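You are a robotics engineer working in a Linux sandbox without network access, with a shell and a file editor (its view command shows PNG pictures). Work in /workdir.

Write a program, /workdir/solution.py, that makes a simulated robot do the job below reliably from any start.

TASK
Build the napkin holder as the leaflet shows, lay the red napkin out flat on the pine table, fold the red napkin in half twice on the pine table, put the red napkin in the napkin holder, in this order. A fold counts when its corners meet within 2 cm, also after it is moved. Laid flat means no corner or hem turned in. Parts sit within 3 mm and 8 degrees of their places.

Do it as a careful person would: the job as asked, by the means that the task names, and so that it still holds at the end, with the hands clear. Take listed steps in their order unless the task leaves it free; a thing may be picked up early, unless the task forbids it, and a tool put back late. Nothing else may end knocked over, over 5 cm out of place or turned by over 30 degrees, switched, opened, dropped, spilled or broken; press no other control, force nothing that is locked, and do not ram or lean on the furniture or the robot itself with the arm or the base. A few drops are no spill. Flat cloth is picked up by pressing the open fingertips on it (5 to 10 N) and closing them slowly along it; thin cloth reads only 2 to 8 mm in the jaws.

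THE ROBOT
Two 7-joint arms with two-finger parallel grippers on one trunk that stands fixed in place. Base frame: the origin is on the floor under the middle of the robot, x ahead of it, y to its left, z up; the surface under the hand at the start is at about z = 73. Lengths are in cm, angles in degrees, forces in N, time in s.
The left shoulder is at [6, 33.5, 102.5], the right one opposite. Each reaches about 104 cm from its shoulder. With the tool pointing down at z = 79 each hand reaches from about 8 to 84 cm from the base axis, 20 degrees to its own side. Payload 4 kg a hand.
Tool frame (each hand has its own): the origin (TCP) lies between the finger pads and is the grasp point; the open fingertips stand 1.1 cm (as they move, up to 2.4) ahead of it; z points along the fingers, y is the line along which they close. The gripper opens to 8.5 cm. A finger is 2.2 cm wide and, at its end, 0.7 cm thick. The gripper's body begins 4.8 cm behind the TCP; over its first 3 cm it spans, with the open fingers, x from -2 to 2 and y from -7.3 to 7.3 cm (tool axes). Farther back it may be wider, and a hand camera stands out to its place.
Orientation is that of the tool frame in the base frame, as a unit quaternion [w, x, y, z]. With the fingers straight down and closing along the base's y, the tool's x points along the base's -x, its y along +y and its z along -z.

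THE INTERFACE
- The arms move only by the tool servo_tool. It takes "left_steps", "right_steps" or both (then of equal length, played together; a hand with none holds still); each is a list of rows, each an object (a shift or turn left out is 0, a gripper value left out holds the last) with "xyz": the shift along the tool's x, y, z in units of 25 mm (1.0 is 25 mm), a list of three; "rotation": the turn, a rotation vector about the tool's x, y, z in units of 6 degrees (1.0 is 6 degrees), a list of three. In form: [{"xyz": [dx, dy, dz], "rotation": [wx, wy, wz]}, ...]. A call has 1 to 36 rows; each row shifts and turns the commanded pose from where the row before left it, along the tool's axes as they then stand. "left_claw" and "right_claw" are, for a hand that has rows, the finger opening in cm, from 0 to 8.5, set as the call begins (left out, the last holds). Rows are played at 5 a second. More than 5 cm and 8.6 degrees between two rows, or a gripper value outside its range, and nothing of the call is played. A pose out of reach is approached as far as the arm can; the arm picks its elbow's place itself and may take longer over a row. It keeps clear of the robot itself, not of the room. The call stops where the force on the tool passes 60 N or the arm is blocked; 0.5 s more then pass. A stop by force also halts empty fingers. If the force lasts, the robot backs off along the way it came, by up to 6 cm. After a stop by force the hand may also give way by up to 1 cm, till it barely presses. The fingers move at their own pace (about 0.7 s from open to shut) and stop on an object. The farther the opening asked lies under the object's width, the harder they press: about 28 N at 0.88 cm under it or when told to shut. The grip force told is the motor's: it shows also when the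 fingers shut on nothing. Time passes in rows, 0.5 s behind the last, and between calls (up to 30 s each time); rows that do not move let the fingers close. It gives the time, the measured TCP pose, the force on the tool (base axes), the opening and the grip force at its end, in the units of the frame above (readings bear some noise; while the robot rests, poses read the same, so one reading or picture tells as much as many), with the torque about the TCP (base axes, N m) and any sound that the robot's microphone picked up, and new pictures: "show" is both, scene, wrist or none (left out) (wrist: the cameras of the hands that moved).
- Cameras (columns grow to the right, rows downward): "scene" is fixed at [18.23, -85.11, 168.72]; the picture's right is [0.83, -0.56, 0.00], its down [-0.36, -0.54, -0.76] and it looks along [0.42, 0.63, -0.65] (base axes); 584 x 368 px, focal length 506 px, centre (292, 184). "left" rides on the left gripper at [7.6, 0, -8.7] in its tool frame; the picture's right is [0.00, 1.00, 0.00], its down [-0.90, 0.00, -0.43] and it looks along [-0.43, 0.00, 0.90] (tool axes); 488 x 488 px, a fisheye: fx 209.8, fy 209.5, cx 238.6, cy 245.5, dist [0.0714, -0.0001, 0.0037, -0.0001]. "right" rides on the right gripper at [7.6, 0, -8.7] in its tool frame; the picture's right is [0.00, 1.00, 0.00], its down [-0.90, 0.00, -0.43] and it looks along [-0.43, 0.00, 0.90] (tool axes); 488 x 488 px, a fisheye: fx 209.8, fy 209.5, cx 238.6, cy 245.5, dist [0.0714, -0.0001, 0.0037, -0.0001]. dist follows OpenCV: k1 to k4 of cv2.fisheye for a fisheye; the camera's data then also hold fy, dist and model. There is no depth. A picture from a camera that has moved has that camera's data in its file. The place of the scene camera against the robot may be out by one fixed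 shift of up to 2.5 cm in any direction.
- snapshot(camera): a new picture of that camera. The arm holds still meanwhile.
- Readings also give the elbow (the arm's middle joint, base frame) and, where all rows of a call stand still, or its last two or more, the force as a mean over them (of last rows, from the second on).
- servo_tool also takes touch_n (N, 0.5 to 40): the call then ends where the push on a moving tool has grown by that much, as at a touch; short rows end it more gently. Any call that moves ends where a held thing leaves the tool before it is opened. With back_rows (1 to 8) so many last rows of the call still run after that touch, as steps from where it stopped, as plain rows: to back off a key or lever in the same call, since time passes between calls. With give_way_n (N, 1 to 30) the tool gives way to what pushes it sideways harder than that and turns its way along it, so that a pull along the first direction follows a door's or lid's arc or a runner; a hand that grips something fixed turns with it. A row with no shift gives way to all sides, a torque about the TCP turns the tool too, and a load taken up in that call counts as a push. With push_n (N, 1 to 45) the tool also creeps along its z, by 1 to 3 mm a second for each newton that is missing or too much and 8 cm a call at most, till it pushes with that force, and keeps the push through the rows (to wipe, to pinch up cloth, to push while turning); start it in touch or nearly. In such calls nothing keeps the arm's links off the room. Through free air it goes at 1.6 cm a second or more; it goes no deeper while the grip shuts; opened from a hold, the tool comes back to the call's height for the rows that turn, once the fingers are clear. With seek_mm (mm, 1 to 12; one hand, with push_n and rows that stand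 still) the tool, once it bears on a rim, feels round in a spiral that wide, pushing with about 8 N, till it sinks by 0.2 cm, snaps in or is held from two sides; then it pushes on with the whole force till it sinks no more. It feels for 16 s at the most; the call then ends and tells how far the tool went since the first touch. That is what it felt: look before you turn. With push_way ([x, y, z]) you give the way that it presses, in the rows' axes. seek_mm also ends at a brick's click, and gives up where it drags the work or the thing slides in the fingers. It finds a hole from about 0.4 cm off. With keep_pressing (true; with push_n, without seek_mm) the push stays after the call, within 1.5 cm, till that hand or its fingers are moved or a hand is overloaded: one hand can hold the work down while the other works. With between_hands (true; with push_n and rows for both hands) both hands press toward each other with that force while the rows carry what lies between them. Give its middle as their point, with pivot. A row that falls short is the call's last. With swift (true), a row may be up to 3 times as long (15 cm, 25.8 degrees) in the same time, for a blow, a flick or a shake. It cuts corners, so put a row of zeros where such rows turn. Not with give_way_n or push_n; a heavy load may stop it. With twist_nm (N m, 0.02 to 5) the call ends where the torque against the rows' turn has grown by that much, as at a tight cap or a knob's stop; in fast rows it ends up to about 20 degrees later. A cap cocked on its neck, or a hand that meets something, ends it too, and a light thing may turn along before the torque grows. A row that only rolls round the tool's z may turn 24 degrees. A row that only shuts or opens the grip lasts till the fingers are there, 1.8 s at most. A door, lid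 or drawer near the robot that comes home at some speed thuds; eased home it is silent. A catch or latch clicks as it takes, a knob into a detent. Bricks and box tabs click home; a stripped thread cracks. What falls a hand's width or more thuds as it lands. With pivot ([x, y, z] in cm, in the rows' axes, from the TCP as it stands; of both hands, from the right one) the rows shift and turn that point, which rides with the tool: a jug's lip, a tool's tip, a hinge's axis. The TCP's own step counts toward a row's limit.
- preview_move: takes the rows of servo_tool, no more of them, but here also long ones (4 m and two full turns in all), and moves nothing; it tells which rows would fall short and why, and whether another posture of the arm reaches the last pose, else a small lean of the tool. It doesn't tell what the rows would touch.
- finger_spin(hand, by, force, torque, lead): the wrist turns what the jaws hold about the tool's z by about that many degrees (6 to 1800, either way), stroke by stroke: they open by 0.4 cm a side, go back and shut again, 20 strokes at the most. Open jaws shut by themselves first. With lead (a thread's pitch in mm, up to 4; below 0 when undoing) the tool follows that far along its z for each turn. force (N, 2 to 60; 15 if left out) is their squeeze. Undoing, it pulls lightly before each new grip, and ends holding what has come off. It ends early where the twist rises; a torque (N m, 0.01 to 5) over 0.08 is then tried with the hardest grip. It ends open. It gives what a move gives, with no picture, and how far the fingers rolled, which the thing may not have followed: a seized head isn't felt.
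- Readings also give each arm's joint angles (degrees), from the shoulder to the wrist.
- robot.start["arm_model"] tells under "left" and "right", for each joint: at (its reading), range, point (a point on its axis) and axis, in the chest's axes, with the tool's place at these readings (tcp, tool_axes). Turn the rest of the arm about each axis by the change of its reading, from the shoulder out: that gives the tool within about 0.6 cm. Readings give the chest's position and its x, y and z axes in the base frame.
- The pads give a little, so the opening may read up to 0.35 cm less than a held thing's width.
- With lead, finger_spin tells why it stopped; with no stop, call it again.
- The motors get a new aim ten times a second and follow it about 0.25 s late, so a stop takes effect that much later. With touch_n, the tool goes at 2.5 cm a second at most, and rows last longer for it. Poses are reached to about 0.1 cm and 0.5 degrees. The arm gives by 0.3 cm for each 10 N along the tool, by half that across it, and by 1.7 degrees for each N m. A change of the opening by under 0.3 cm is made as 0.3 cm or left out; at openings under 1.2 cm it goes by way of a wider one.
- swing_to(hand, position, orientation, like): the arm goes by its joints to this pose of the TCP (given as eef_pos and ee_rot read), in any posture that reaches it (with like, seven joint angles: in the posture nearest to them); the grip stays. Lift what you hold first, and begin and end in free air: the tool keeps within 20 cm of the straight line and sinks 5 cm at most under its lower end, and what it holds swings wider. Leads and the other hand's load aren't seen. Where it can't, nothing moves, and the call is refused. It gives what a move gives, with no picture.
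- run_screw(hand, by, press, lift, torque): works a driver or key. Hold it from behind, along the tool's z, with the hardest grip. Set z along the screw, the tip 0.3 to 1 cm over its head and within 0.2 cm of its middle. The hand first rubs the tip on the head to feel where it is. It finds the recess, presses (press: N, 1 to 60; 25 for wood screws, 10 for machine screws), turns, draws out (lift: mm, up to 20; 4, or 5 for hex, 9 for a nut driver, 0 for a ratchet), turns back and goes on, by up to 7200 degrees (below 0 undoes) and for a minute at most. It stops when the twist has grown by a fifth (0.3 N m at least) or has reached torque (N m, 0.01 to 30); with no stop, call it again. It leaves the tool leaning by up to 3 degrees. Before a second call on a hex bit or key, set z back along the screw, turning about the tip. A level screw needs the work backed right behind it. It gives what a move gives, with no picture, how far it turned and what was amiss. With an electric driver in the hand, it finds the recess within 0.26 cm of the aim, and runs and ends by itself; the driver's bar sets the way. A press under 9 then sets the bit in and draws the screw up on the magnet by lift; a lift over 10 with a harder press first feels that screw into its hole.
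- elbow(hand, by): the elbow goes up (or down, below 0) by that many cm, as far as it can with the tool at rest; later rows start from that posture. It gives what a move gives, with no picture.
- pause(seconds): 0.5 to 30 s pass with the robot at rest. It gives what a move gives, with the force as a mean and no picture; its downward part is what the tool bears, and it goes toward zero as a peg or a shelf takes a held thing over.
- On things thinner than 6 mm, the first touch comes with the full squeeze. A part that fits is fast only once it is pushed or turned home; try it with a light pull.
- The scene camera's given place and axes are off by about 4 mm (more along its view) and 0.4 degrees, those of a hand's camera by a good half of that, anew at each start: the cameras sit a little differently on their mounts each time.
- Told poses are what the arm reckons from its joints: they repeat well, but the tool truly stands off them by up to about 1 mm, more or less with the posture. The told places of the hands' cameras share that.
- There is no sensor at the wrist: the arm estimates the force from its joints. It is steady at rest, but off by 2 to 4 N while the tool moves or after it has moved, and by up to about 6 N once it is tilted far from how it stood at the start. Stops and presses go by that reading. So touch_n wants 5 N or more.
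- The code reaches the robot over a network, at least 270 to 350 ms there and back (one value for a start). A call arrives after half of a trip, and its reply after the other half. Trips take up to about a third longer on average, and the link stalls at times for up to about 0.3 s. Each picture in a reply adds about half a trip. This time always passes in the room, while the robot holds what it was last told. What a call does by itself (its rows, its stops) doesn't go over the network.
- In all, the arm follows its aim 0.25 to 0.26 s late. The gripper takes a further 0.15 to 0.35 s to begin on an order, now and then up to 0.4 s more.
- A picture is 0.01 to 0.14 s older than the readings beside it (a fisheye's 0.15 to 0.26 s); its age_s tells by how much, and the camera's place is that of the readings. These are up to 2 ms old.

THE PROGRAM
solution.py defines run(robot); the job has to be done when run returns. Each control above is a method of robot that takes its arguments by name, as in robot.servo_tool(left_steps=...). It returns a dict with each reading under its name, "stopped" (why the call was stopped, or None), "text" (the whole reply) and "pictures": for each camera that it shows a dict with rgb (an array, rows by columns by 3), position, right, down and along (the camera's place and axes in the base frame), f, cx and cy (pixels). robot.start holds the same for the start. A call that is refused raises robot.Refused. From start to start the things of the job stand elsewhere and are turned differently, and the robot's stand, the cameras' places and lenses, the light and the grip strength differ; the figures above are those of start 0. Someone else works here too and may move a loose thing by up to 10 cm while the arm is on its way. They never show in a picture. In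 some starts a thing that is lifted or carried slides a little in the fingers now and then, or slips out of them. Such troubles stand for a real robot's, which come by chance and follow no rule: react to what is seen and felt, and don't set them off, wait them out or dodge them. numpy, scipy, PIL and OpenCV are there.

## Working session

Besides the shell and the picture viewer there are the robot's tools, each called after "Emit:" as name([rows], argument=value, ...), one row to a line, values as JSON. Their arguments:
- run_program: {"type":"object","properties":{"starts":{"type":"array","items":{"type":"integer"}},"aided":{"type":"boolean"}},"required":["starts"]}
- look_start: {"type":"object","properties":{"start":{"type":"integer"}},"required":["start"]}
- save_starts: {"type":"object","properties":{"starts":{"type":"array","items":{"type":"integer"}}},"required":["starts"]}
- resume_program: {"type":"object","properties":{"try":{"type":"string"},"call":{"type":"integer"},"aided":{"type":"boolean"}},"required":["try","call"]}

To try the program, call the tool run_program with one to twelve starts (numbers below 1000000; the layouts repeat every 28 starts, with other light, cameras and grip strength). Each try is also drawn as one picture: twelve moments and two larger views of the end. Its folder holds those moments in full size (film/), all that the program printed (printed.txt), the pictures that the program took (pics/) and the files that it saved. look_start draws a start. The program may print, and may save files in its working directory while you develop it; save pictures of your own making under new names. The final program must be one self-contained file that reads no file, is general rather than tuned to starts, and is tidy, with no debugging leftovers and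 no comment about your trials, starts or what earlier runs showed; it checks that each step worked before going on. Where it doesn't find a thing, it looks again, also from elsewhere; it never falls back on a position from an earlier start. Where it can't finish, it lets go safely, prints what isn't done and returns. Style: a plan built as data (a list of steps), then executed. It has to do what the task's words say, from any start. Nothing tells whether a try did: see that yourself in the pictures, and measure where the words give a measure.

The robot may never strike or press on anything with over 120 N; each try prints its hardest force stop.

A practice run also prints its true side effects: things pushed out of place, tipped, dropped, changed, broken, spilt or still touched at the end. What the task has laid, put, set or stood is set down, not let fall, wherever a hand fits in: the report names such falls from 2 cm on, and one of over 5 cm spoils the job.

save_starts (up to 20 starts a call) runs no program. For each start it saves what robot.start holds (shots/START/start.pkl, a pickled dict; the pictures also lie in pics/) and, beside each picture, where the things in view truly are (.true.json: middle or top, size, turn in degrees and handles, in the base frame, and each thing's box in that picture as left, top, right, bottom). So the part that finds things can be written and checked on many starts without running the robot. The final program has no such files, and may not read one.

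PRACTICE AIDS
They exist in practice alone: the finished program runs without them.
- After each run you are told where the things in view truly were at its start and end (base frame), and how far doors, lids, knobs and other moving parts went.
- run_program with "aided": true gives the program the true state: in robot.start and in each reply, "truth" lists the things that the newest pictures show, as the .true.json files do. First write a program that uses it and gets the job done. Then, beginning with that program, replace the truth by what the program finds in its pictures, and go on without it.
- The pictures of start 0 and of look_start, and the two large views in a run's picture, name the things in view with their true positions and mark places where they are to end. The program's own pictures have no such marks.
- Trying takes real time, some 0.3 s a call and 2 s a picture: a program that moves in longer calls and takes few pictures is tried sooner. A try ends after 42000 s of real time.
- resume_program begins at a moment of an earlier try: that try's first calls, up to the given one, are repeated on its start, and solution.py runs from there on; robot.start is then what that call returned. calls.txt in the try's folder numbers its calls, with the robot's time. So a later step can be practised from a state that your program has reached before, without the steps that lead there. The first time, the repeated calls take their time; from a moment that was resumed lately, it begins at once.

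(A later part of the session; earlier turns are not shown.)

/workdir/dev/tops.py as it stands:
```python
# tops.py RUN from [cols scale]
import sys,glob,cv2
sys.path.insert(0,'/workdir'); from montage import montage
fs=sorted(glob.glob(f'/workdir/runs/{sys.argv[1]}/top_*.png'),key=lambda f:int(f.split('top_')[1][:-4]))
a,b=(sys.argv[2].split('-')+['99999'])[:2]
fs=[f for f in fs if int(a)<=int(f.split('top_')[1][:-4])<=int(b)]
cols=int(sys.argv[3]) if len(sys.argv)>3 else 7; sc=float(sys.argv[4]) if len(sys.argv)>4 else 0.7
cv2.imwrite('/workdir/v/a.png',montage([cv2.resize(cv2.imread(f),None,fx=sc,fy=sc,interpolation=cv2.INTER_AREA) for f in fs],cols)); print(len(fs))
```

```bash
cd /workdir && cat dev/ev.sh; bash dev/ev.sh 069_start1082 | sed -n '/STEP lay/,$p' | cut -c1-170 | head -90; python dev/tops.py 069_start1082 0 6 0.4
```

```text
#!/bin/bash
# ev.sh RUN [from] [to]: the notes of a log with call numbers
awk -v a=${2:-0} -v b=${3:-9999} '{ if ($1+0>0) n=$1; if (n>=a && n<=b) { if ($1==">>") {sub(/^ *>> /,""); print n, $0} else if (/left the tool|##/) print n, "!!", substr($0,index($0," real ")) } }' /workdir/runs/$1/log.txt | grep -v "${X:-zzzz}" | cut -c1-${W:-130}
243 STEP lay the napkin out flat
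247 look 247 0.36 top 78.1 err [27.1, 22.0, 4.4, 4.4] box [16.3 24.3 21.8 15.4] [2.2 1.6 2.1 1. ] short 11.5
249 lies 525 0.89
255 look 255 0.88 top 77.3 err [12.9, 2.5, 2.5, 2.5] box [31.9 29.2 24.9 32. ] [1.4 2.2 1.8 1.6] short 6.5
257 look 257 0.88 top 77.3 err [12.9, 2.5, 2.5, 2.5] box [31.8 29.6 25.2 31.4] [1.3 1.9 0.3 1.6] short 6.3
259 !!  real 1080  | r [61.76, 12.94, 88.59] w 4.04 g 0.2 F [1.0, -2.0, -0.9] T [0.3, -0.12, 0.12] j [36, 60, -15, 40, 16, 72, -19
266 look 266 0.88 top 77.3 err [12.9, 2.5, 2.5, 2.5] box [32.  29.2 24.9 32.1] [1.5 2.1 1.6 1.6] short 6.5
268 look 268 0.88 top 77.3 err [12.9, 2.5, 2.5, 2.5] box [31.8 29.6 25.1 31.5] [1.4 1.8 0.3 1.5] short 6.2
270 !!  real 1118  | r [61.53, 13.23, 88.73] w 4.04 g 0.0 F [-1.2, -1.6, -0.9] T [0.26, -0.41, 0.17] j [38, 59, -9, 40, 11, 72, -1
277 look 277 0.88 top 77.3 err [12.9, 2.5, 2.5, 2.5] box [31.9 29.2 25.  32. ] [1.4 2.1 1.7 1.6] short 6.6
279 look 279 0.88 top 77.3 err [12.9, 2.5, 2.5, 2.5] box [31.8 29.5 25.1 31.5] [1.4 1.7 0.3 1.6] short 6.2
281 !!  real 1154  | r [61.83, 13.2, 88.38] w 4.04 g 0.1 F [-1.3, -2.0, -0.7] T [0.33, -0.4, 0.16] j [38, 60, -8, 39, 10, 72, -15]
288 look 288 0.88 top 77.3 err [12.9, 2.5, 2.5, 2.5] box [32.  29.2 24.9 32.1] [1.5 2.  1.6 1.6] short 6.5
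290 look 290 0.88 top 77.3 err [12.9, 2.5, 2.5, 2.5] box [31.9 29.6 25.1 31.5] [1.4 1.9 0.3 1.5] short 6.2
292 !!  real 1196  | r [61.92, 13.59, 88.75] w 4.04 g 0.1 F [0.0, -2.3, 0.1] T [0.16, -0.23, 0.24] j [38, 60, -9, 38, 10, 72, -16]
299 look 299 0.88 top 77.3 err [12.9, 2.5, 2.5, 2.5] box [32.  29.3 25.1 32.1] [1.3 2.3 1.7 1.7] short 6.5
301 look 301 0.88 top 77.3 err [12.9, 2.5, 2.5, 2.5] box [31.8 29.5 25.1 31.5] [1.4 1.8 0.3 1.6] short 6.3
303 !!  real 1239  | r [62.08, 13.4, 88.58] w 4.04 g 0.1 F [-0.7, -1.8, -0.5] T [0.19, -0.34, 0.13] j [38, 60, -8, 38, 9, 72, -16]
310 look 310 0.88 top 77.3 err [12.9, 2.5, 2.5, 2.5] box [32.1 29.  24.8 32.3] [1.5 2.1 1.9 1.6] short 6.5
312 look 312 0.88 top 77.3 err [12.9, 2.5, 2.5, 2.5] box [31.7 29.4 25.1 31.6] [1.4 1.7 0.3 1.6] short 6.3
314 !!  real 1278  | r [62.05, 13.35, 88.55] w 4.04 g 0.0 F [-1.6, -1.3, -0.6] T [0.17, -0.24, 0.02] j [38, 60, -9, 38, 10, 72, -1
321 look 321 0.88 top 77.3 err [12.9, 2.5, 2.5, 2.5] box [32.  29.2 24.9 32.1] [1.3 2.2 1.9 1.6] short 6.6
323 look 323 0.88 top 77.3 err [12.9, 2.5, 2.5, 2.5] box [31.8 29.5 25.2 31.6] [1.4 1.7 0.3 1.6] short 6.3
325 !!  real 1312  | r [61.86, 13.26, 88.57] w 4.04 g 0.1 F [-1.3, -0.2, -0.4] T [0.12, -0.25, 0.05] j [38, 60, -9, 39, 11, 72, -1
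332 look 332 0.88 top 77.3 err [12.9, 2.5, 2.5, 2.5] box [31.9 29.4 24.9 32.1] [1.4 2.3 1.5 1.6] short 6.5
334 look 334 0.88 top 77.3 err [12.9, 2.5, 2.5, 2.5] box [31.9 29.7 25.  31.6] [1.4 1.9 0.3 1.4] short 6.2
336 !!  real 1350  | r [61.69, 13.17, 88.58] w 4.04 g 0.1 F [-0.9, -0.8, -0.2] T [0.14, -0.48, 0.09] j [38, 59, -8, 40, 10, 71, -1
343 look 343 0.88 top 77.3 err [12.9, 2.5, 2.5, 2.5] box [32.  29.4 24.9 32.1] [1.4 2.3 1.9 1.7] short 6.5
345 look 345 0.88 top 77.3 err [12.9, 2.5, 2.5, 2.5] box [31.8 29.5 25.1 31.6] [1.5 1.7 0.3 1.5] short 6.3
347 !!  real 1391  | r [61.9, 13.34, 88.52] w 4.04 g 0.0 F [-0.1, -1.1, 0.0] T [0.3, -0.06, 0.09] j [38, 60, -9, 39, 10, 72, -15] 
354 look 354 0.88 top 77.3 err [12.9, 2.5, 2.5, 2.5] box [32.  29.3 24.8 32. ] [1.4 2.3 1.7 1.7] short 6.5
356 look 356 0.88 top 77.3 err [12.9, 2.5, 2.5, 2.5] box [31.7 29.4 25.2 31.6] [1.4 1.7 0.3 1.6] short 6.3
358 !!  real 1433  | r [61.71, 12.97, 89.01] w 4.04 g 0.0 F [-0.3, -2.0, 0.4] T [0.19, -0.29, 0.0] j [37, 59, -9, 40, 10, 71, -16]
365 look 365 0.88 top 77.3 err [12.9, 2.5, 2.5, 2.5] box [32.  29.4 24.9 32.1] [1.4 2.3 1.6 1.6] short 6.6
367 look 367 0.88 top 77.3 err [12.9, 2.5, 2.5, 2.5] box [31.8 29.5 25.  31.5] [1.5 1.7 0.3 1.4] short 6.2
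369 !!  real 1474  | r [61.81, 13.33, 88.65] w 4.04 g 0.0 F [-0.7, -0.8, -0.6] T [0.19, -0.41, 0.14] j [38, 60, -10, 39, 12, 72, -
376 look 376 0.88 top 77.3 err [12.9, 2.5, 2.5, 2.5] box [32.  29.1 24.8 32.2] [1.5 2.1 1.4 1.6] short 6.5
378 look 378 0.88 top 77.3 err [12.9, 2.5, 2.5, 2.5] box [31.7 29.5 25.2 31.5] [1.4 1.8 0.3 1.6] short 6.2
380 !!  real 1516  | r [62.02, 13.49, 88.64] w 4.04 g 0.0 F [-0.1, -1.2, 0.5] T [0.21, -0.12, -0.02] j [38, 61, -10, 38, 11, 73, -
387 look 387 0.88 top 77.3 err [12.9, 2.5, 2.5, 2.5] box [32.  29.3 24.9 32. ] [1.4 2.2 1.3 1.6] short 6.5
389 look 389 0.88 top 77.3 err [12.9, 2.5, 2.5, 2.5] box [31.8 29.4 25.1 31.7] [1.5 1.6 0.3 1.5] short 6.3
391 !!  real 1553  | r [62.13, 13.44, 88.67] w 4.04 g 0.0 F [-0.2, -0.8, 0.6] T [0.0, -0.3, 0.24] j [38, 60, -9, 38, 10, 72, -16] 
398 look 398 0.88 top 77.3 err [12.9, 2.5, 2.5, 2.5] box [32.  29.4 24.9 32.1] [1.4 2.3 1.6 1.6] short 6.5
400 look 400 0.88 top 77.3 err [12.9, 2.5, 2.5, 2.5] box [31.8 29.4 25.1 31.6] [1.5 1.7 0.3 1.6] short 6.3
402 !!  real 1594  | r [62.06, 13.32, 88.84] w 4.04 g 0.1 F [-0.6, -0.9, -0.1] T [0.02, -0.22, 0.1] j [38, 60, -10, 39, 11, 72, -1
409 look 409 0.88 top 77.3 err [12.9, 2.5, 2.5, 2.5] box [32.  29.3 25.  32.1] [1.4 2.1 1.2 1.7] short 6.6
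411 look 411 0.88 top 77.3 err [12.9, 2.5, 2.5, 2.5] box [31.9 29.6 25.  31.5] [1.4 1.9 0.4 1.4] short 6.2
413 !!  real 1636  | r [61.7, 13.11, 88.64] w 4.04 g 0.1 F [-0.2, -0.6, 0.5] T [0.0, -0.33, -0.03] j [38, 59, -9, 40, 10, 71, -15]
420 look 420 0.88 top 77.3 err [12.9, 2.5, 2.5, 2.5] box [32.  29.2 24.9 32.2] [1.4 2.1 1.4 1.7] short 6.5
422 look 422 0.88 top 77.3 err [12.9, 2.5, 2.5, 2.5] box [31.8 29.5 25.1 31.5] [1.4 1.8 0.3 1.5] short 6.2
424 !!  real 1675  | r [61.8, 13.33, 88.59] w 4.04 g 0.0 F [-0.4, -1.7, 1.1] T [0.4, -0.28, 0.23] j [38, 60, -9, 40, 11, 72, -17] 
431 look 431 0.88 top 77.3 err [12.9, 2.5, 2.5, 2.5] box [32.  29.2 24.9 32.2] [1.5 2.1 1.2 1.6] short 6.5
433 look 433 0.88 top 77.3 err [12.9, 2.5, 2.5, 2.5] box [31.7 29.5 25.2 31.5] [1.3 1.8 0.3 1.6] short 6.3
435 !!  real 1716  | r [61.76, 13.43, 88.76] w 4.04 g 0.0 F [-0.9, -1.1, 0.2] T [0.2, -0.4, 0.11] j [38, 60, -8, 39, 10, 72, -16] 
442 look 442 0.88 top 77.3 err [12.9, 2.5, 2.5, 2.5] box [31.9 29.2 25.  32. ] [1.3 2.2 1.5 1.8] short 6.5
444 look 444 0.88 top 77.3 err [12.9, 2.5, 2.5, 2.5] box [31.8 29.5 25.1 31.5] [1.4 1.7 0.3 1.6] short 6.3
446 !!  real 1757  | r [62.02, 13.44, 88.65] w 4.04 g 0.1 F [0.3, -1.5, -1.4] T [0.1, 0.02, 0.06] j [38, 60, -8, 38, 10, 73, -16] 
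453 look 453 0.88 top 77.3 err [12.9, 2.5, 2.5, 2.5] box [32.  29.1 24.9 32.1] [1.4 2.3 1.7 1.6] short 6.5
455 look 455 0.88 top 77.3 err [12.9, 2.5, 2.5, 2.5] box [31.7 29.6 25.2 31.4] [1.3 1.8 0.3 1.6] short 6.2
457 !!  real 1803  | r [61.91, 13.45, 88.64] w 4.04 g 0.0 F [-0.6, -1.7, -1.0] T [0.18, -0.38, 0.32] j [38, 60, -8, 39, 10, 72, -1
462 STEP lay the napkin out flat
464 look 464 0.88 top 77.3 err [12.9, 2.5, 2.5, 2.5] box [31.7 29.5 25.1 31.5] [1.4 1.8 0.3 1.5] short 6.3
466 !!  real 1852  | r [62.0, 13.68, 88.71] w 4.04 g 0.0 F [-1.1, -2.2, -0.6] T [0.03, -0.37, 0.19] j [38, 60, -8, 38, 10, 72, -16
473 look 473 0.88 top 77.3 err [12.9, 2.5, 2.5, 2.5] box [31.9 29.2 24.9 32. ] [1.4 2.2 1.5 1.7] short 6.5
475 look 475 0.88 top 77.3 err [12.9, 2.5, 2.5, 2.5] box [31.8 29.7 25.1 31.5] [1.4 1.9 0.3 1.5] short 6.3
477 !!  real 1901  | r [61.86, 13.12, 88.58] w 4.04 g 0.2 F [-0.8, -1.5, 0.5] T [0.15, -0.18, 0.22] j [38, 60, -9, 39, 11, 72, -17
484 look 484 0.88 top 77.3 err [12.9, 2.5, 2.5, 2.5] box [31.9 29.3 25.1 32.1] [1.3 2.3 1.6 1.8] short 6.5
486 look 486 0.88 top 77.3 err [12.9, 2.5, 2.5, 2.5] box [31.7 29.5 25.1 31.5] [1.4 1.8 0.3 1.5] short 6.3
488 !!  real 1950  | r [61.89, 13.35, 88.52] w 4.04 g 0.1 F [-0.1, -1.9, -0.4] T [0.32, -0.14, 0.24] j [38, 60, -8, 39, 10, 72, -1
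495 look 495 0.88 top 77.3 err [12.9, 2.5, 2.5, 2.5] box [31.9 29.3 24.9 32. ] [1.4 2.3 1.8 1.7] short 6.5
497 look 497 0.88 top 77.3 err [12.9, 2.5, 2.5, 2.5] box [31.8 29.7 25.  31.5] [1.3 1.9 0.3 1.5] short 6.3
499 !!  real 2001  | r [61.94, 13.49, 88.7] w 4.04 g 0.0 F [-1.1, -0.3, 0.4] T [0.18, -0.27, 0.07] j [38, 60, -8, 38, 10, 72, -17]
506 look 506 0.88 top 77.3 err [12.9, 2.5, 2.5, 2.5] box [32.  29.3 24.9 32.3] [1.5 2.2 1.5 1.6] short 6.5
508 look 508 0.88 top 77.3 err [12.9, 2.5, 2.5, 2.5] box [31.8 29.5 25.2 31.6] [1.4 1.7 0.3 1.7] short 6.3
510 !!  real 2050  | r [62.04, 13.42, 88.65] w 4.04 g 0.0 F [-1.5, -0.8, -0.9] T [0.26, -0.45, 0.09] j [38, 60, -8, 37, 9, 73, -16
517 look 517 0.88 top 77.3 err [12.9, 2.5, 2.5, 2.5] box [31.9 29.5 25.  32. ] [1.4 2.3 1.5 1.7] short 6.5
519 look 519 0.88 top 77.3 err [12.9, 2.5, 2.5, 2.5] box [31.8 29.5 25.2 31.6] [1.4 1.7 0.3 1.6] short 6.2
521 !!  real 2096  | r [61.85, 13.58, 88.59] w 4.04 g 0.0 F [-0.1, -1.5, -0.1] T [0.19, -0.13, -0.01] j [38, 60, -9, 38, 10, 73, -
50
```

View /workdir/v/a.png

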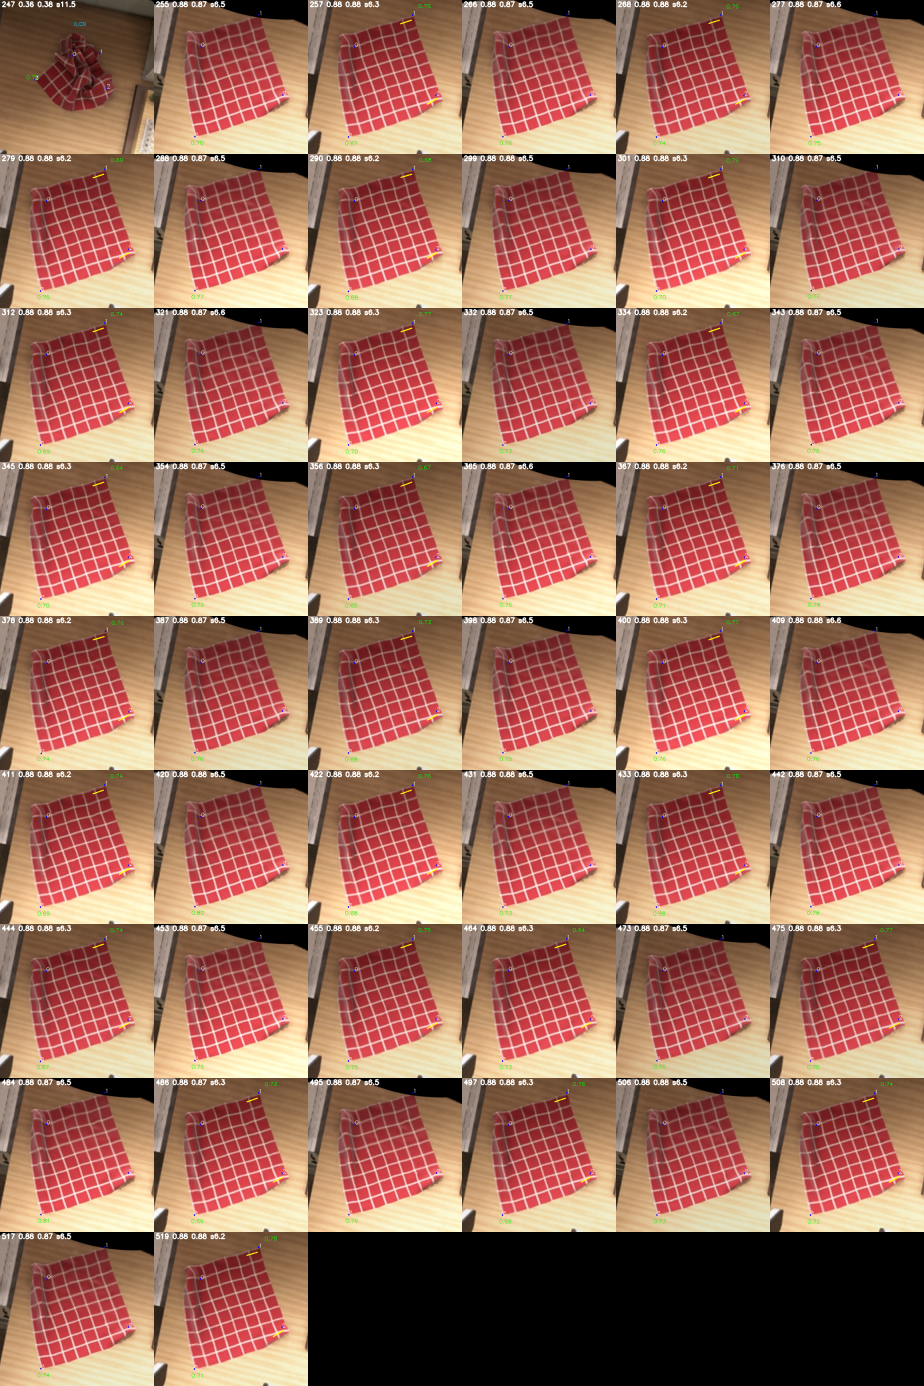

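```bash
cd /workdir && grep -E "^(256|258|259|260|261|262|263) " runs/069_start1082/log.txt | cut -c1-600; cat src/b_rig.py; sed -n 40,75p src/i_cloth.py
```

```text
256 servo {'left_steps': 4, 'left_claw': 8.5} t 517.4 real 1067  | l [62.44, 32.04, 100.14] w 8.52 g 0.1 F [-0.8, -1.9, 1.9] T [0.19, -0.13, -0.06] j [4, 32, 5, 72, -3, 70, 13]
258 servo {'left_steps': 11, 'left_claw': 4.0} t 521.4 real 1074  | l [86.87, 23.54, 79.76] w 4.04 g 0.0 F [-1.4, -1.6, 2.6] T [0.21, -0.07, -0.05] j [16, 70, 17, 38, -4, 51, -29]
259 servo {'right_steps': 17, 'right_claw': 4.0} t 525.2 real 1080  | r [61.76, 12.94, 88.59] w 4.04 g 0.2 F [1.0, -2.0, -0.9] T [0.3, -0.12, 0.12] j [36, 60, -15, 40, 16, 72, -19] ## right hand out of reach, approached as far as the arm can: row 14 (row 14: the arm would meet the other arm; short by 3.2 cm and 2.0 degrees)
260 servo {'left_steps': 4, 'right_steps': 4} t 527.0 real 1082  | l [86.8, 23.61, 87.67] w 4.04 g 0.2 F [-1.6, -0.7, 0.3] T [0.02, -0.31, -0.13] j [15, 66, 17, 32, -4, 61, -28] | r [61.76, 12.88, 96.53] w 4.04 g 0.1 F [-1.1, -1.1, -0.4] T [0.24, -0.44, 0.26] j [37, 59, -14, 27, 15, 85, -16]
261 servo {'left_steps': 14} t 531.0 real 1088  | l [44.99, 44.91, 102.11] w 4.04 g 0.1 F [0.1, -1.2, -1.4] T [0.11, -0.29, -0.15] j [-3, 8, 18, 103, -5, 59, 12]
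262 swing {'hand': 'left', 'position': [45.0, 45.0, 102.0], 'orientation': [-0.01, 0.99, 0.09, 0.09], 'like': [0.0, 15.0, 0.0, 95.0, 0.0, 60.0, 7.41]} t 532.4 real 1090  | l [45.03, 45.03, 101.98] w 4.04 g 0.1 F [-1.6, -1.3, -1.0] T [0.24, -0.39, -0.18] j [-8, 8, 12, 103, -4, 59, 12]
263 servo {'right_steps': 13} t 535.9 real 1095  | r [47.83, -35.11, 99.98] w 4.04 g 0.0 F [0.0, -1.1, 0.5] T [0.22, -0.03, 0.09] j [-12, 11, -10, 104, 2, 55, 1]


# ---------------------------------------------------------------- the arms

PARK = {"left": (np.array([45.0, 45.0, 102.0]), attitude(10, 10, 10)),
        "right": (np.array([48.0, -35.0, 100.0]), attitude(0, 10, 0))}
ELBOW_UP = (0, 15, 0, 95, 0, 60)


class Rig:
    """Absolute moves and pictures on top of the robot's relative rows."""

    def __init__(self, robot):
        self.robot = robot
        self.reading = robot.start
        self.mounts = {hand: np.zeros(6) for hand in HANDS}
        self.cameras = {}
        for hand in HANDS:
            (p, R), (origin, axes) = self.pose(hand), told_pose(robot.start["pictures"][hand])
            self.cameras[hand] = (origin - p) @ R, R.T @ axes

    def call(self, control, **arguments):
        reply = getattr(self.robot, control)(**arguments)
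        if "left_eef_pos" in reply:
            self.reading = reply
        return reply

    def pose(self, hand):
        w, x, y, z = self.reading[hand + "_ee_rot"]
        return np.array(self.reading[hand + "_eef_pos"], float), Rotation.from_quat([x, y, z, w]).as_matrix()

    def place(self, hand):
        return self.pose(hand)[0]

    def opening(self, hand):
        return self.reading[hand + "_width"]

    def force(self, hand):
        return np.array(self.reading[hand + "_contact_force"], float)

    def joints(self, hand):
        return np.array(self.reading[hand + "_joint angles"], float)

    def _wound_yaw(self, hand):
        """The present yaw, with the whole turns that keep the last joint's stop out of any yaw change."""
        p, R = self.pose(hand)
        roll = self.joints(hand)[6] * (-1 if hand == "left" else 1)
        guess = bearing(hand, wrist_of(p, R)) + roll
        return guess + wrap(split_attitude(R)[0] - guess)

    def paths(self, ways, step, swivel):
        """Row-by-row poses through each hand's waypoints; the hands pass their waypoints together."""
        keys = {}
        for hand, way in ways.items():
            p, R = self.pose(hand)
            keys[hand] = [np.r_[p, self._wound_yaw(hand), split_attitude(R)[1]]]
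            for p, goal in way:
                R = R if goal is None else goal
                yaw, lean = split_attitude(R)
                last, middle = keys[hand][-1][3], bearing(hand, wrist_of(p, R))
                near = abs(wrap(yaw - last)) < 40
                keys[hand].append(np.r_[p, last + wrap(yaw - last) if near else middle + wrap(yaw - middle), lean])
        poses = {hand: [self.pose(hand)] for hand in ways}
        for k in range(len(next(iter(ways.values())))):
            legs = {hand: keys[hand][k + 1] - keys[hand][k] for hand in ways}
            count = int(max(max(norm(d[:3]) / step, (abs(d[3]) + norm(d[4:])) / swivel) for d in legs.values())) + 1
            for hand, i in itertools.product(ways, range(1, count + 1)):
                key = keys[hand][k] + legs[hand] * i / count
                poses[hand].append((key[:3], rotation(key[4:]) @ attitude(key[3])))
        return poses

    @staticmethod
    def rows(poses):
        return [{"xyz": (R0.T @ (p1 - p0) / 2.5).tolist(), "rotation": (rotation_vector(R0.T @ R1) / 6).tolist()}
                for (p0, R0), (p1, R1) in zip(poses, poses[1:])]

    def follow(self, ways, step=4.0, swivel=8.0, claws=None, **options):
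        """Moves the hands through their waypoints (place, attitude or None); tells why it stopped, if it did."""
        poses = self.paths(ways, step, swivel)
        rows = {hand: self.rows(poses[hand]) for hand in ways}
        claws = {hand + "_claw": float(width) for hand, width in (claws or {}).items()}
        for first in range(0, len(next(iter(rows.values()))), 36):
            steps = {hand + "_steps": part[first:first + 36] for hand, part in rows.items()}
            stopped = self.call("servo_tool", **steps, **claws, **options)["stopped"]
            if stopped:
                return stopped
        if not any(self.off(hand, poses[hand][-1]) for hand in ways) or "push_n" in options:
            return None
        return "fell short"

    def off(self, hand, pose):
        p, R = self.pose(hand)
        return norm(p - pose[0]) > 1.0 or norm(rotation_vector(R.T @ pose[1])) > 4

    def move(self, hand, p, R=None, claw=None, **options):
        return self.follow({hand: [(np.asarray(p, float), R)]}, claws=None if claw is None else {hand: claw}, **options)

    def shift(self, hand, by, **options):
        return self.move(hand, self.place(hand) + by, **options)

    def stay(self, hands, count=1, claw=None, **options):
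        """Rows that stand still, for the fingers to move or the tool to press."""
        for hand in hands:
            options[hand + "_steps"] = [{"xyz": [0, 0, 0]}] * count
            if claw is not None:
                options[hand + "_claw"] = float(claw)
        return self.call("servo_tool", **options)["stopped"]

    def over(self, hand, p, R, height):
        """Waypoints that go up, across with the TCP at `height` at least, and down to a pose."""
        here, now = self.pose(hand)
        way = [(drawn_in(hand, at(here, height), now), now)] if here[2] < height - 1 else []
        way += [(drawn_in(hand, at(p, height), R), R)] if p[2] < height - 1 else []
        return way + [(drawn_in(hand, p, R), R)]

    def travel(self, hand, p, R, height=88.0, claw=None):
        return self.follow({hand: self.over(hand, p, R, height)}, claws=None if claw is None else {hand: claw})

    def park(self, hand):
        if self.off(hand, PARK[hand]):
            self.travel(hand, *PARK[hand], height=95)

    def put_down_all(self):
        """Lowers whatever the hands hold till it bears on something, lets go and draws them back."""
        holding = [hand for hand in HANDS if self.reading[hand + "_grip_force"] > 2 and self.opening(hand) > 0.1]
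        if holding:
            self.follow({hand: [(at(self.place(hand), TABLE_Z + 2.5), None)] for hand in holding}, step=0.5, touch_n=7)
        for hand in holding:
            self.stay([hand], 4, claw=min(self.opening(hand) + 3, WIDE))
        for hand in HANDS:
            self.park(hand)

    def swing(self, hand, p, R, posture):
        """Takes the arm to a pose in free air, with its first six joints as near to these angles as they can be."""
        x, y, z, w = Rotation.from_matrix(R).as_quat()
        roll = wrap(split_attitude(R)[0] - bearing(hand, wrist_of(p, R))) * (-1 if hand == "left" else 1)
        for _ in range(3):
            try:
                self.call("swing_to", hand=hand, position=p.tolist(), orientation=[w, x, y, z], like=[*posture, roll])
                return
            except self.robot.Refused as e:
                dbg('swing refused', str(e)[:150])
                self.shift(hand, 6 * UP + 4 * unit(p - self.place(hand)))
        self.travel(hand, p, R)

    def unwind(self, hand, limit):
        """Gives the arm its elbow-up posture again, if one of its rolling joints has drifted beyond the limit."""
        joints = self.joints(hand)
        if min(joints[1], joints[5]) < -5 or np.abs(joints[[0, 2, 4]]).max() > limit:
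            self.park(hand)
            self.swing(hand, *PARK[hand], ELBOW_UP)

    def view(self, hand):
        """A picture from the hand's camera, taken at rest."""
        picture = self.call("snapshot", camera=hand)["pictures"][hand]
        origin, axes = told_pose(picture)
        R = axes @ self.cameras[hand][1].T
        return View(picture, (origin - R @ self.cameras[hand][0], R), self.opening(hand), self.mounts[hand])

    def look_down(self, hand, camera, yaw=None, lean=15.0, claw=None):
        """Takes a picture with the camera at this place, or as near to it as the arm goes."""
        self.unwind(hand, 90)
        out = bearing(hand, camera)
        R = attitude(out if yaw is None else yaw, lean, out)
        self.travel(hand, camera - R @ self.cameras[hand][0], R, claw=claw)
        return self.view(hand)
    wrists = tip - (WRIST_TO_TCP + fingertip(0)) * attitudes[:, :, 2]
    reach = np.linalg.norm(wrists - SHOULDER[hand], axis=1)
    R = attitudes[np.max([reach - WRIST_REACH + 2, 33 - reach, 25 - wrists[:, 0], 0 * reach], 0).argmin()]
    return tip - fingertip(0) * R[:, 2], R


class Bar:
    """Both hands with cloth between them, moved as one by stages: their middle in the table's axes, height, heading."""

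    def __init__(self, rig, table):
        self.rig, self.table = rig, table
        left, right = self.tips()
        self.width, yaw = norm(left - right), heading(left - right) - 90
        self.attitudes = {hand: turn(UP, -yaw) @ rig.pose(hand)[1] for hand in HANDS}
        self.stage = np.array([*table.local((left + right) / 2), left[2] - TABLE_Z, wrap(yaw - table.yaw)])

    def tips(self):
        return [p + fingertip(0) * R[:, 2] for p, R in map(self.rig.pose, HANDS)]

    def pose(self, hand, u, v, height, angle):
        yaw = self.table.yaw + angle
        tip = self.table.point(u, v, TABLE_Z + height) + toward(yaw + (90 if hand == "left" else -90)) * self.width / 2
        return swayed(hand, tip, turn(UP, yaw) @ self.attitudes[hand], yaw)

    def go(self, *stages, **options):
        way = []
        for stage in np.array(stages, float):
            count = int(max(abs(stage[3] - self.stage[3]) / 15, norm(stage[:3] - self.stage[:3]) / 10)) + 1
            way, self.stage = way + list(np.linspace(self.stage, stage, count + 1)[1:]), stage
        stopped = self.rig.follow({hand: [self.pose(hand, *stage) for stage in way] for hand in HANDS}, **options)
        dbg_if(stopped, 'STOP', self.stage)
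        return stopped

    def lift(self, height, **options):
        return self.go((*self.stage[:2], height, self.stage[3]), **options)
```

```bash
cd /workdir && bash dev/ev.sh 069_start1072 | grep -E "STEP|!!|survey|find holder" | cut -c1-130 | head -50; grep -h "##" runs/069_start1072/log.txt | sed 's/.*##//' | cut -c1-200 | sort | uniq -c
```

```text
1 STEP find the holder's base
10 find holder 0.95 [ 0.11 -0.11  0.58  0.03  0.28 -0.37] [66.1  -6.96]
17 find holder 0.91 [ 0.15  0.08 -0.15  0.09 -0.11 -0.17] [66.12 -6.85]
17 STEP set a fence in the back slot
23 survey [0.1, 0.0, 0.0] y0 t0/0 m0.81 [-0.1, 0.0, -0.0] y0 t0/0 m0.80 [-0.0, 0.0, 0.0] y0 t0/0 m0.79 [0.0, 0.1, 0.0] y0 t0/0 m0.
45 STEP set a fence in the left slot
54 !!  real 284 stopped in row 11 (right hand): the held thing left the tool; the commanded pose is now th | r [66.2, -1.6, 84.18]
62 survey [0.0, 0.0, -0.0] y0 t0/0 m0.82 [-0.1, 0.1, 0.0] y0 t0/0 m0.78 [0.0, 0.1, -0.0] y1 t0/0 m0.83 [0.0, 0.1, 0.0] y-1 t97/97 
84 STEP set a fence in the right slot
99 survey [0.2, 0.1, 0.0] y0 t0/0 m0.80 [0.1, 0.0, 0.0] y0 t0/0 m0.80 [-0.1, -0.1, -0.0] y0 t0/0 m0.79 [0.0, -0.1, 0.0] y0 t97/97 
114 survey [0.1, 0.1, 0.0] y0 t0/0 m0.80 [-0.1, -0.1, 0.0] y0 t0/0 m0.79 [0.1, 0.0, 0.0] y0 t0/0 m0.78 [-0.0, -0.1, 0.0] y0 t97/97
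129 survey [0.1, 0.0, 0.0] y0 t0/0 m0.79 [-0.1, -0.1, 0.0] y0 t0/0 m0.78 [0.1, 0.0, 0.0] y0 t0/0 m0.77 [-0.0, -0.1, 0.0] y0 t97/97
144 survey [0.1, 0.1, 0.0] y0 t0/0 m0.81 [-0.1, -0.1, -0.0] y0 t0/0 m0.79 [0.1, 0.0, -0.0] y0 t0/0 m0.78 [-0.1, -0.1, 0.0] y-0 t97
159 survey [0.1, 0.1, 0.0] y0 t0/0 m0.79 [-0.1, -0.1, -0.0] y0 t0/0 m0.78 [0.1, 0.0, 0.0] y0 t0/0 m0.77 [-0.1, -0.1, 0.0] y0 t97/9
174 survey [-0.1, -0.1, 0.0] y0 t0/0 m0.79 [0.1, 0.0, 0.0] y0 t0/0 m0.78 [0.1, 0.0, 0.0] y0 t0/0 m0.77 [-0.1, -0.1, 0.0] y-0 t97/9
189 survey [0.1, 0.1, 0.0] y0 t0/0 m0.78 [-0.1, -0.1, 0.0] y0 t0/0 m0.78 [0.1, 0.1, 0.0] y0 t0/0 m0.77 [-0.0, -0.1, 0.0] y0 t97/97
204 survey [0.1, 0.1, 0.0] y0 t0/0 m0.81 [-0.1, -0.1, -0.0] y0 t0/0 m0.78 [0.1, 0.0, 0.0] y0 t0/0 m0.78 [-0.0, -0.1, 0.0] y0 t97/9
219 survey [0.1, -0.0, 0.0] y0 t0/0 m0.80 [-0.1, -0.1, 0.0] y0 t0/0 m0.79 [0.1, 0.0, -0.0] y0 t0/0 m0.78 [-0.0, -0.1, 0.0] y1 t97/
234 survey [0.1, 0.1, 0.0] y0 t0/0 m0.80 [-0.1, -0.1, 0.0] y0 t0/0 m0.79 [0.1, 0.0, 0.0] y0 t0/0 m0.78 [0.0, -0.1, 0.0] y1 t97/97 
249 survey [0.1, 0.0, -0.0] y0 t0/0 m0.79 [0.1, 0.1, 0.0] y0 t0/0 m0.78 [-0.1, -0.1, 0.0] y0 t0/0 m0.78 [-0.0, -0.1, 0.0] y0 t97/9
258 STEP set a fence in the right slot
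264 survey [0.1, 0.0, 0.0] y0 t0/0 m0.80 [-0.1, -0.1, 0.0] y0 t0/0 m0.79 [0.1, 0.0, -0.0] y0 t0/0 m0.77 [-0.1, -0.1, 0.0] y0 t97/9
279 survey [0.2, -0.0, -0.0] y0 t0/0 m0.81 [-0.1, -0.1, -0.0] y0 t0/0 m0.79 [0.1, -0.0, -0.0] y0 t0/0 m0.78 [-0.3, -0.2, 1.2] y1 t
286 !!  real 1102 stopped in row 1 (right hand): the force on the tool passed its limit at 60 N (the reading | r [73.21, -40.63, 7
287 !!  real 1108  | r [73.03, -40.71, 76.13] w 6.03 g 0.0 F [0.2, -0.6, -1.3] T [-0.02, -0.1, 0.15] j [5, 68, 34, 48, -33, 71, 2]
288 !!  real 1111  | r [72.98, -40.64, 83.58] w 6.03 g 0.0 F [-0.3, 0.7, -1.1] T [-0.24, -0.04, 0.05] j [4, 64, 34, 44, -31, 79, 0
289 !!  real 1115  | r [70.62, -47.4, 91.48] w 8.52 g 0.0 F [-0.4, 0.6, 0.2] T [-0.17, -0.03, 0.11] j [4, 46, 35, 69, -31, 58, 20]
291 !!  real 1119  | r [56.33, -44.02, 91.54] w 8.52 g 0.0 F [1.1, 0.3, 1.0] T [-0.01, 0.2, 0.13] j [12, 28, 36, 102, -28, 41, 25]
293 !!  real 1123  | r [65.0, -32.68, 91.44] w 8.52 g 0.0 F [-1.3, -0.9, 1.3] T [0.03, -0.24, 0.18] j [19, 37, 31, 86, -26, 49, 21
294 survey [0.1, 0.0, -0.0] y0 t0/0 m0.80 [0.1, 0.0, 0.0] y0 t0/0 m0.79 [-0.1, -0.1, 0.0] y0 t0/0 m0.78 [-0.0, -0.1, 0.0] y-0 t97/
295 !!  real 1141  | r [67.62, -51.58, 85.55] w 8.52 g 0.0 F [0.2, -0.7, 1.4] T [0.02, 0.08, 0.09] j [-9, 57, 30, 54, -33, 76, 18]
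297 !!  real 1145  | r [70.28, -43.32, 85.51] w 8.52 g 0.0 F [0.3, 0.2, 1.6] T [-0.23, -0.04, 0.05] j [-1, 58, 31, 53, -34, 76, 11
299 !!  real 1151  | r [72.43, -42.76, 79.58] w 6.03 g 0.1 F [-0.1, 0.8, 1.8] T [-0.2, -0.06, 0.19] j [2, 65, 33, 48, -32, 73, 5] 
300 !!  real 1154  | r [72.45, -42.62, 75.98] w 6.03 g 0.2 F [-0.1, 0.6, 2.6] T [-0.1, -0.08, 0.31] j [2, 68, 32, 50, -32, 69, 6] 
301 !!  real 1160  | r [72.65, -42.62, 76.39] w 1.11 g 36.5 F [0.3, 1.3, 6.6] T [-0.1, 0.04, 0.06] j [2, 67, 32, 50, -32, 69, 6] #
302 !!  real 1166  | r [72.7, -42.56, 76.41] w 6.09 g 0.0 F [1.2, 1.8, -0.2] T [-0.31, 0.21, 0.07] j [2, 67, 32, 49, -32, 70, 6] #
303 !!  real 1169  | r [72.42, -42.6, 83.46] w 6.09 g 0.0 F [0.2, -0.2, -0.6] T [-0.07, 0.09, 0.11] j [2, 62, 32, 47, -30, 76, 4] 
304 !!  real 1172  | r [70.02, -49.27, 91.52] w 8.52 g 0.0 F [-0.4, 1.6, 0.7] T [-0.23, 0.01, 0.05] j [2, 46, 34, 70, -30, 57, 19]
306 !!  real 1175  | r [55.84, -45.82, 91.5] w 8.52 g 0.1 F [4.2, 1.3, 0.6] T [-0.1, 0.56, 0.09] j [9, 28, 34, 102, -26, 41, 24] #
308 !!  real 1179  | r [64.42, -34.59, 91.54] w 8.52 g 0.0 F [-0.5, 0.5, 0.5] T [-0.1, 0.03, 0.03] j [17, 36, 31, 87, -25, 48, 20]
309 survey [-0.1, -0.1, 0.0] y0 t0/0 m0.79 [0.1, 0.0, 0.0] y0 t0/0 m0.78 [0.1, 0.1, 0.0] y0 t0/0 m0.76 [-0.1, -0.2, 0.0] y-1 t97/9
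310 !!  real 1199  | r [67.42, -53.17, 85.53] w 8.52 g 0.1 F [-1.3, 1.5, 0.6] T [-0.29, -0.18, 0.09] j [-10, 57, 29, 53, -32, 76, 
312 !!  real 1204  | r [69.88, -44.92, 85.4] w 8.52 g 0.0 F [0.3, 1.0, 2.9] T [-0.19, 0.09, 0.19] j [-3, 57, 28, 53, -32, 76, 11] 
314 !!  real 1208  | r [72.33, -44.38, 79.3] w 6.03 g 0.1 F [-1.4, 0.8, 4.5] T [-0.28, -0.22, 0.19] j [-3, 65, 29, 49, -35, 73, 11
315 !!  real 1212  | r [72.09, -44.49, 75.61] w 6.03 g 0.0 F [-0.6, -0.4, 2.9] T [-0.02, -0.06, 0.31] j [-3, 67, 28, 51, -35, 68, 
316 !!  real 1218  | r [72.21, -44.42, 75.61] w 4.2 g 36.6 F [-2.2, -1.0, 1.5] T [0.08, -0.25, 0.16] j [-3, 67, 28, 51, -35, 69, 1
317 !!  real 1222  | r [72.15, -44.39, 81.62] w 4.2 g 36.3 F [-0.6, 0.3, -0.6] T [-0.08, -0.2, 0.03] j [-3, 63, 28, 48, -33, 75, 9
318 !!  real 1237  | r [62.55, -5.94, 90.88] w 4.2 g 36.3 F [0.3, -1.1, 2.7] T [0.08, 0.31, 0.35] j [-12, 42, -40, 105, -27, 4, 15
319 !!  real 1247  | l [59.92, 6.31, 95.8] w 3.0 g 0.1 F [0.4, 0.2, 4.1] T [0.66, 0.01, -0.09] j [-11, 46, -23, 82, -43, 59, 46] #
320 !!  real 1256  | l [59.82, 0.01, 90.89] w 3.0 g 0.0 F [-0.2, 0.0, 2.2] T [0.3, 0.01, 0.03] j [-5, 51, -24, 82, -45, 50, 48] ##
    214  stops so far: 1, the hardest at 60 N
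```

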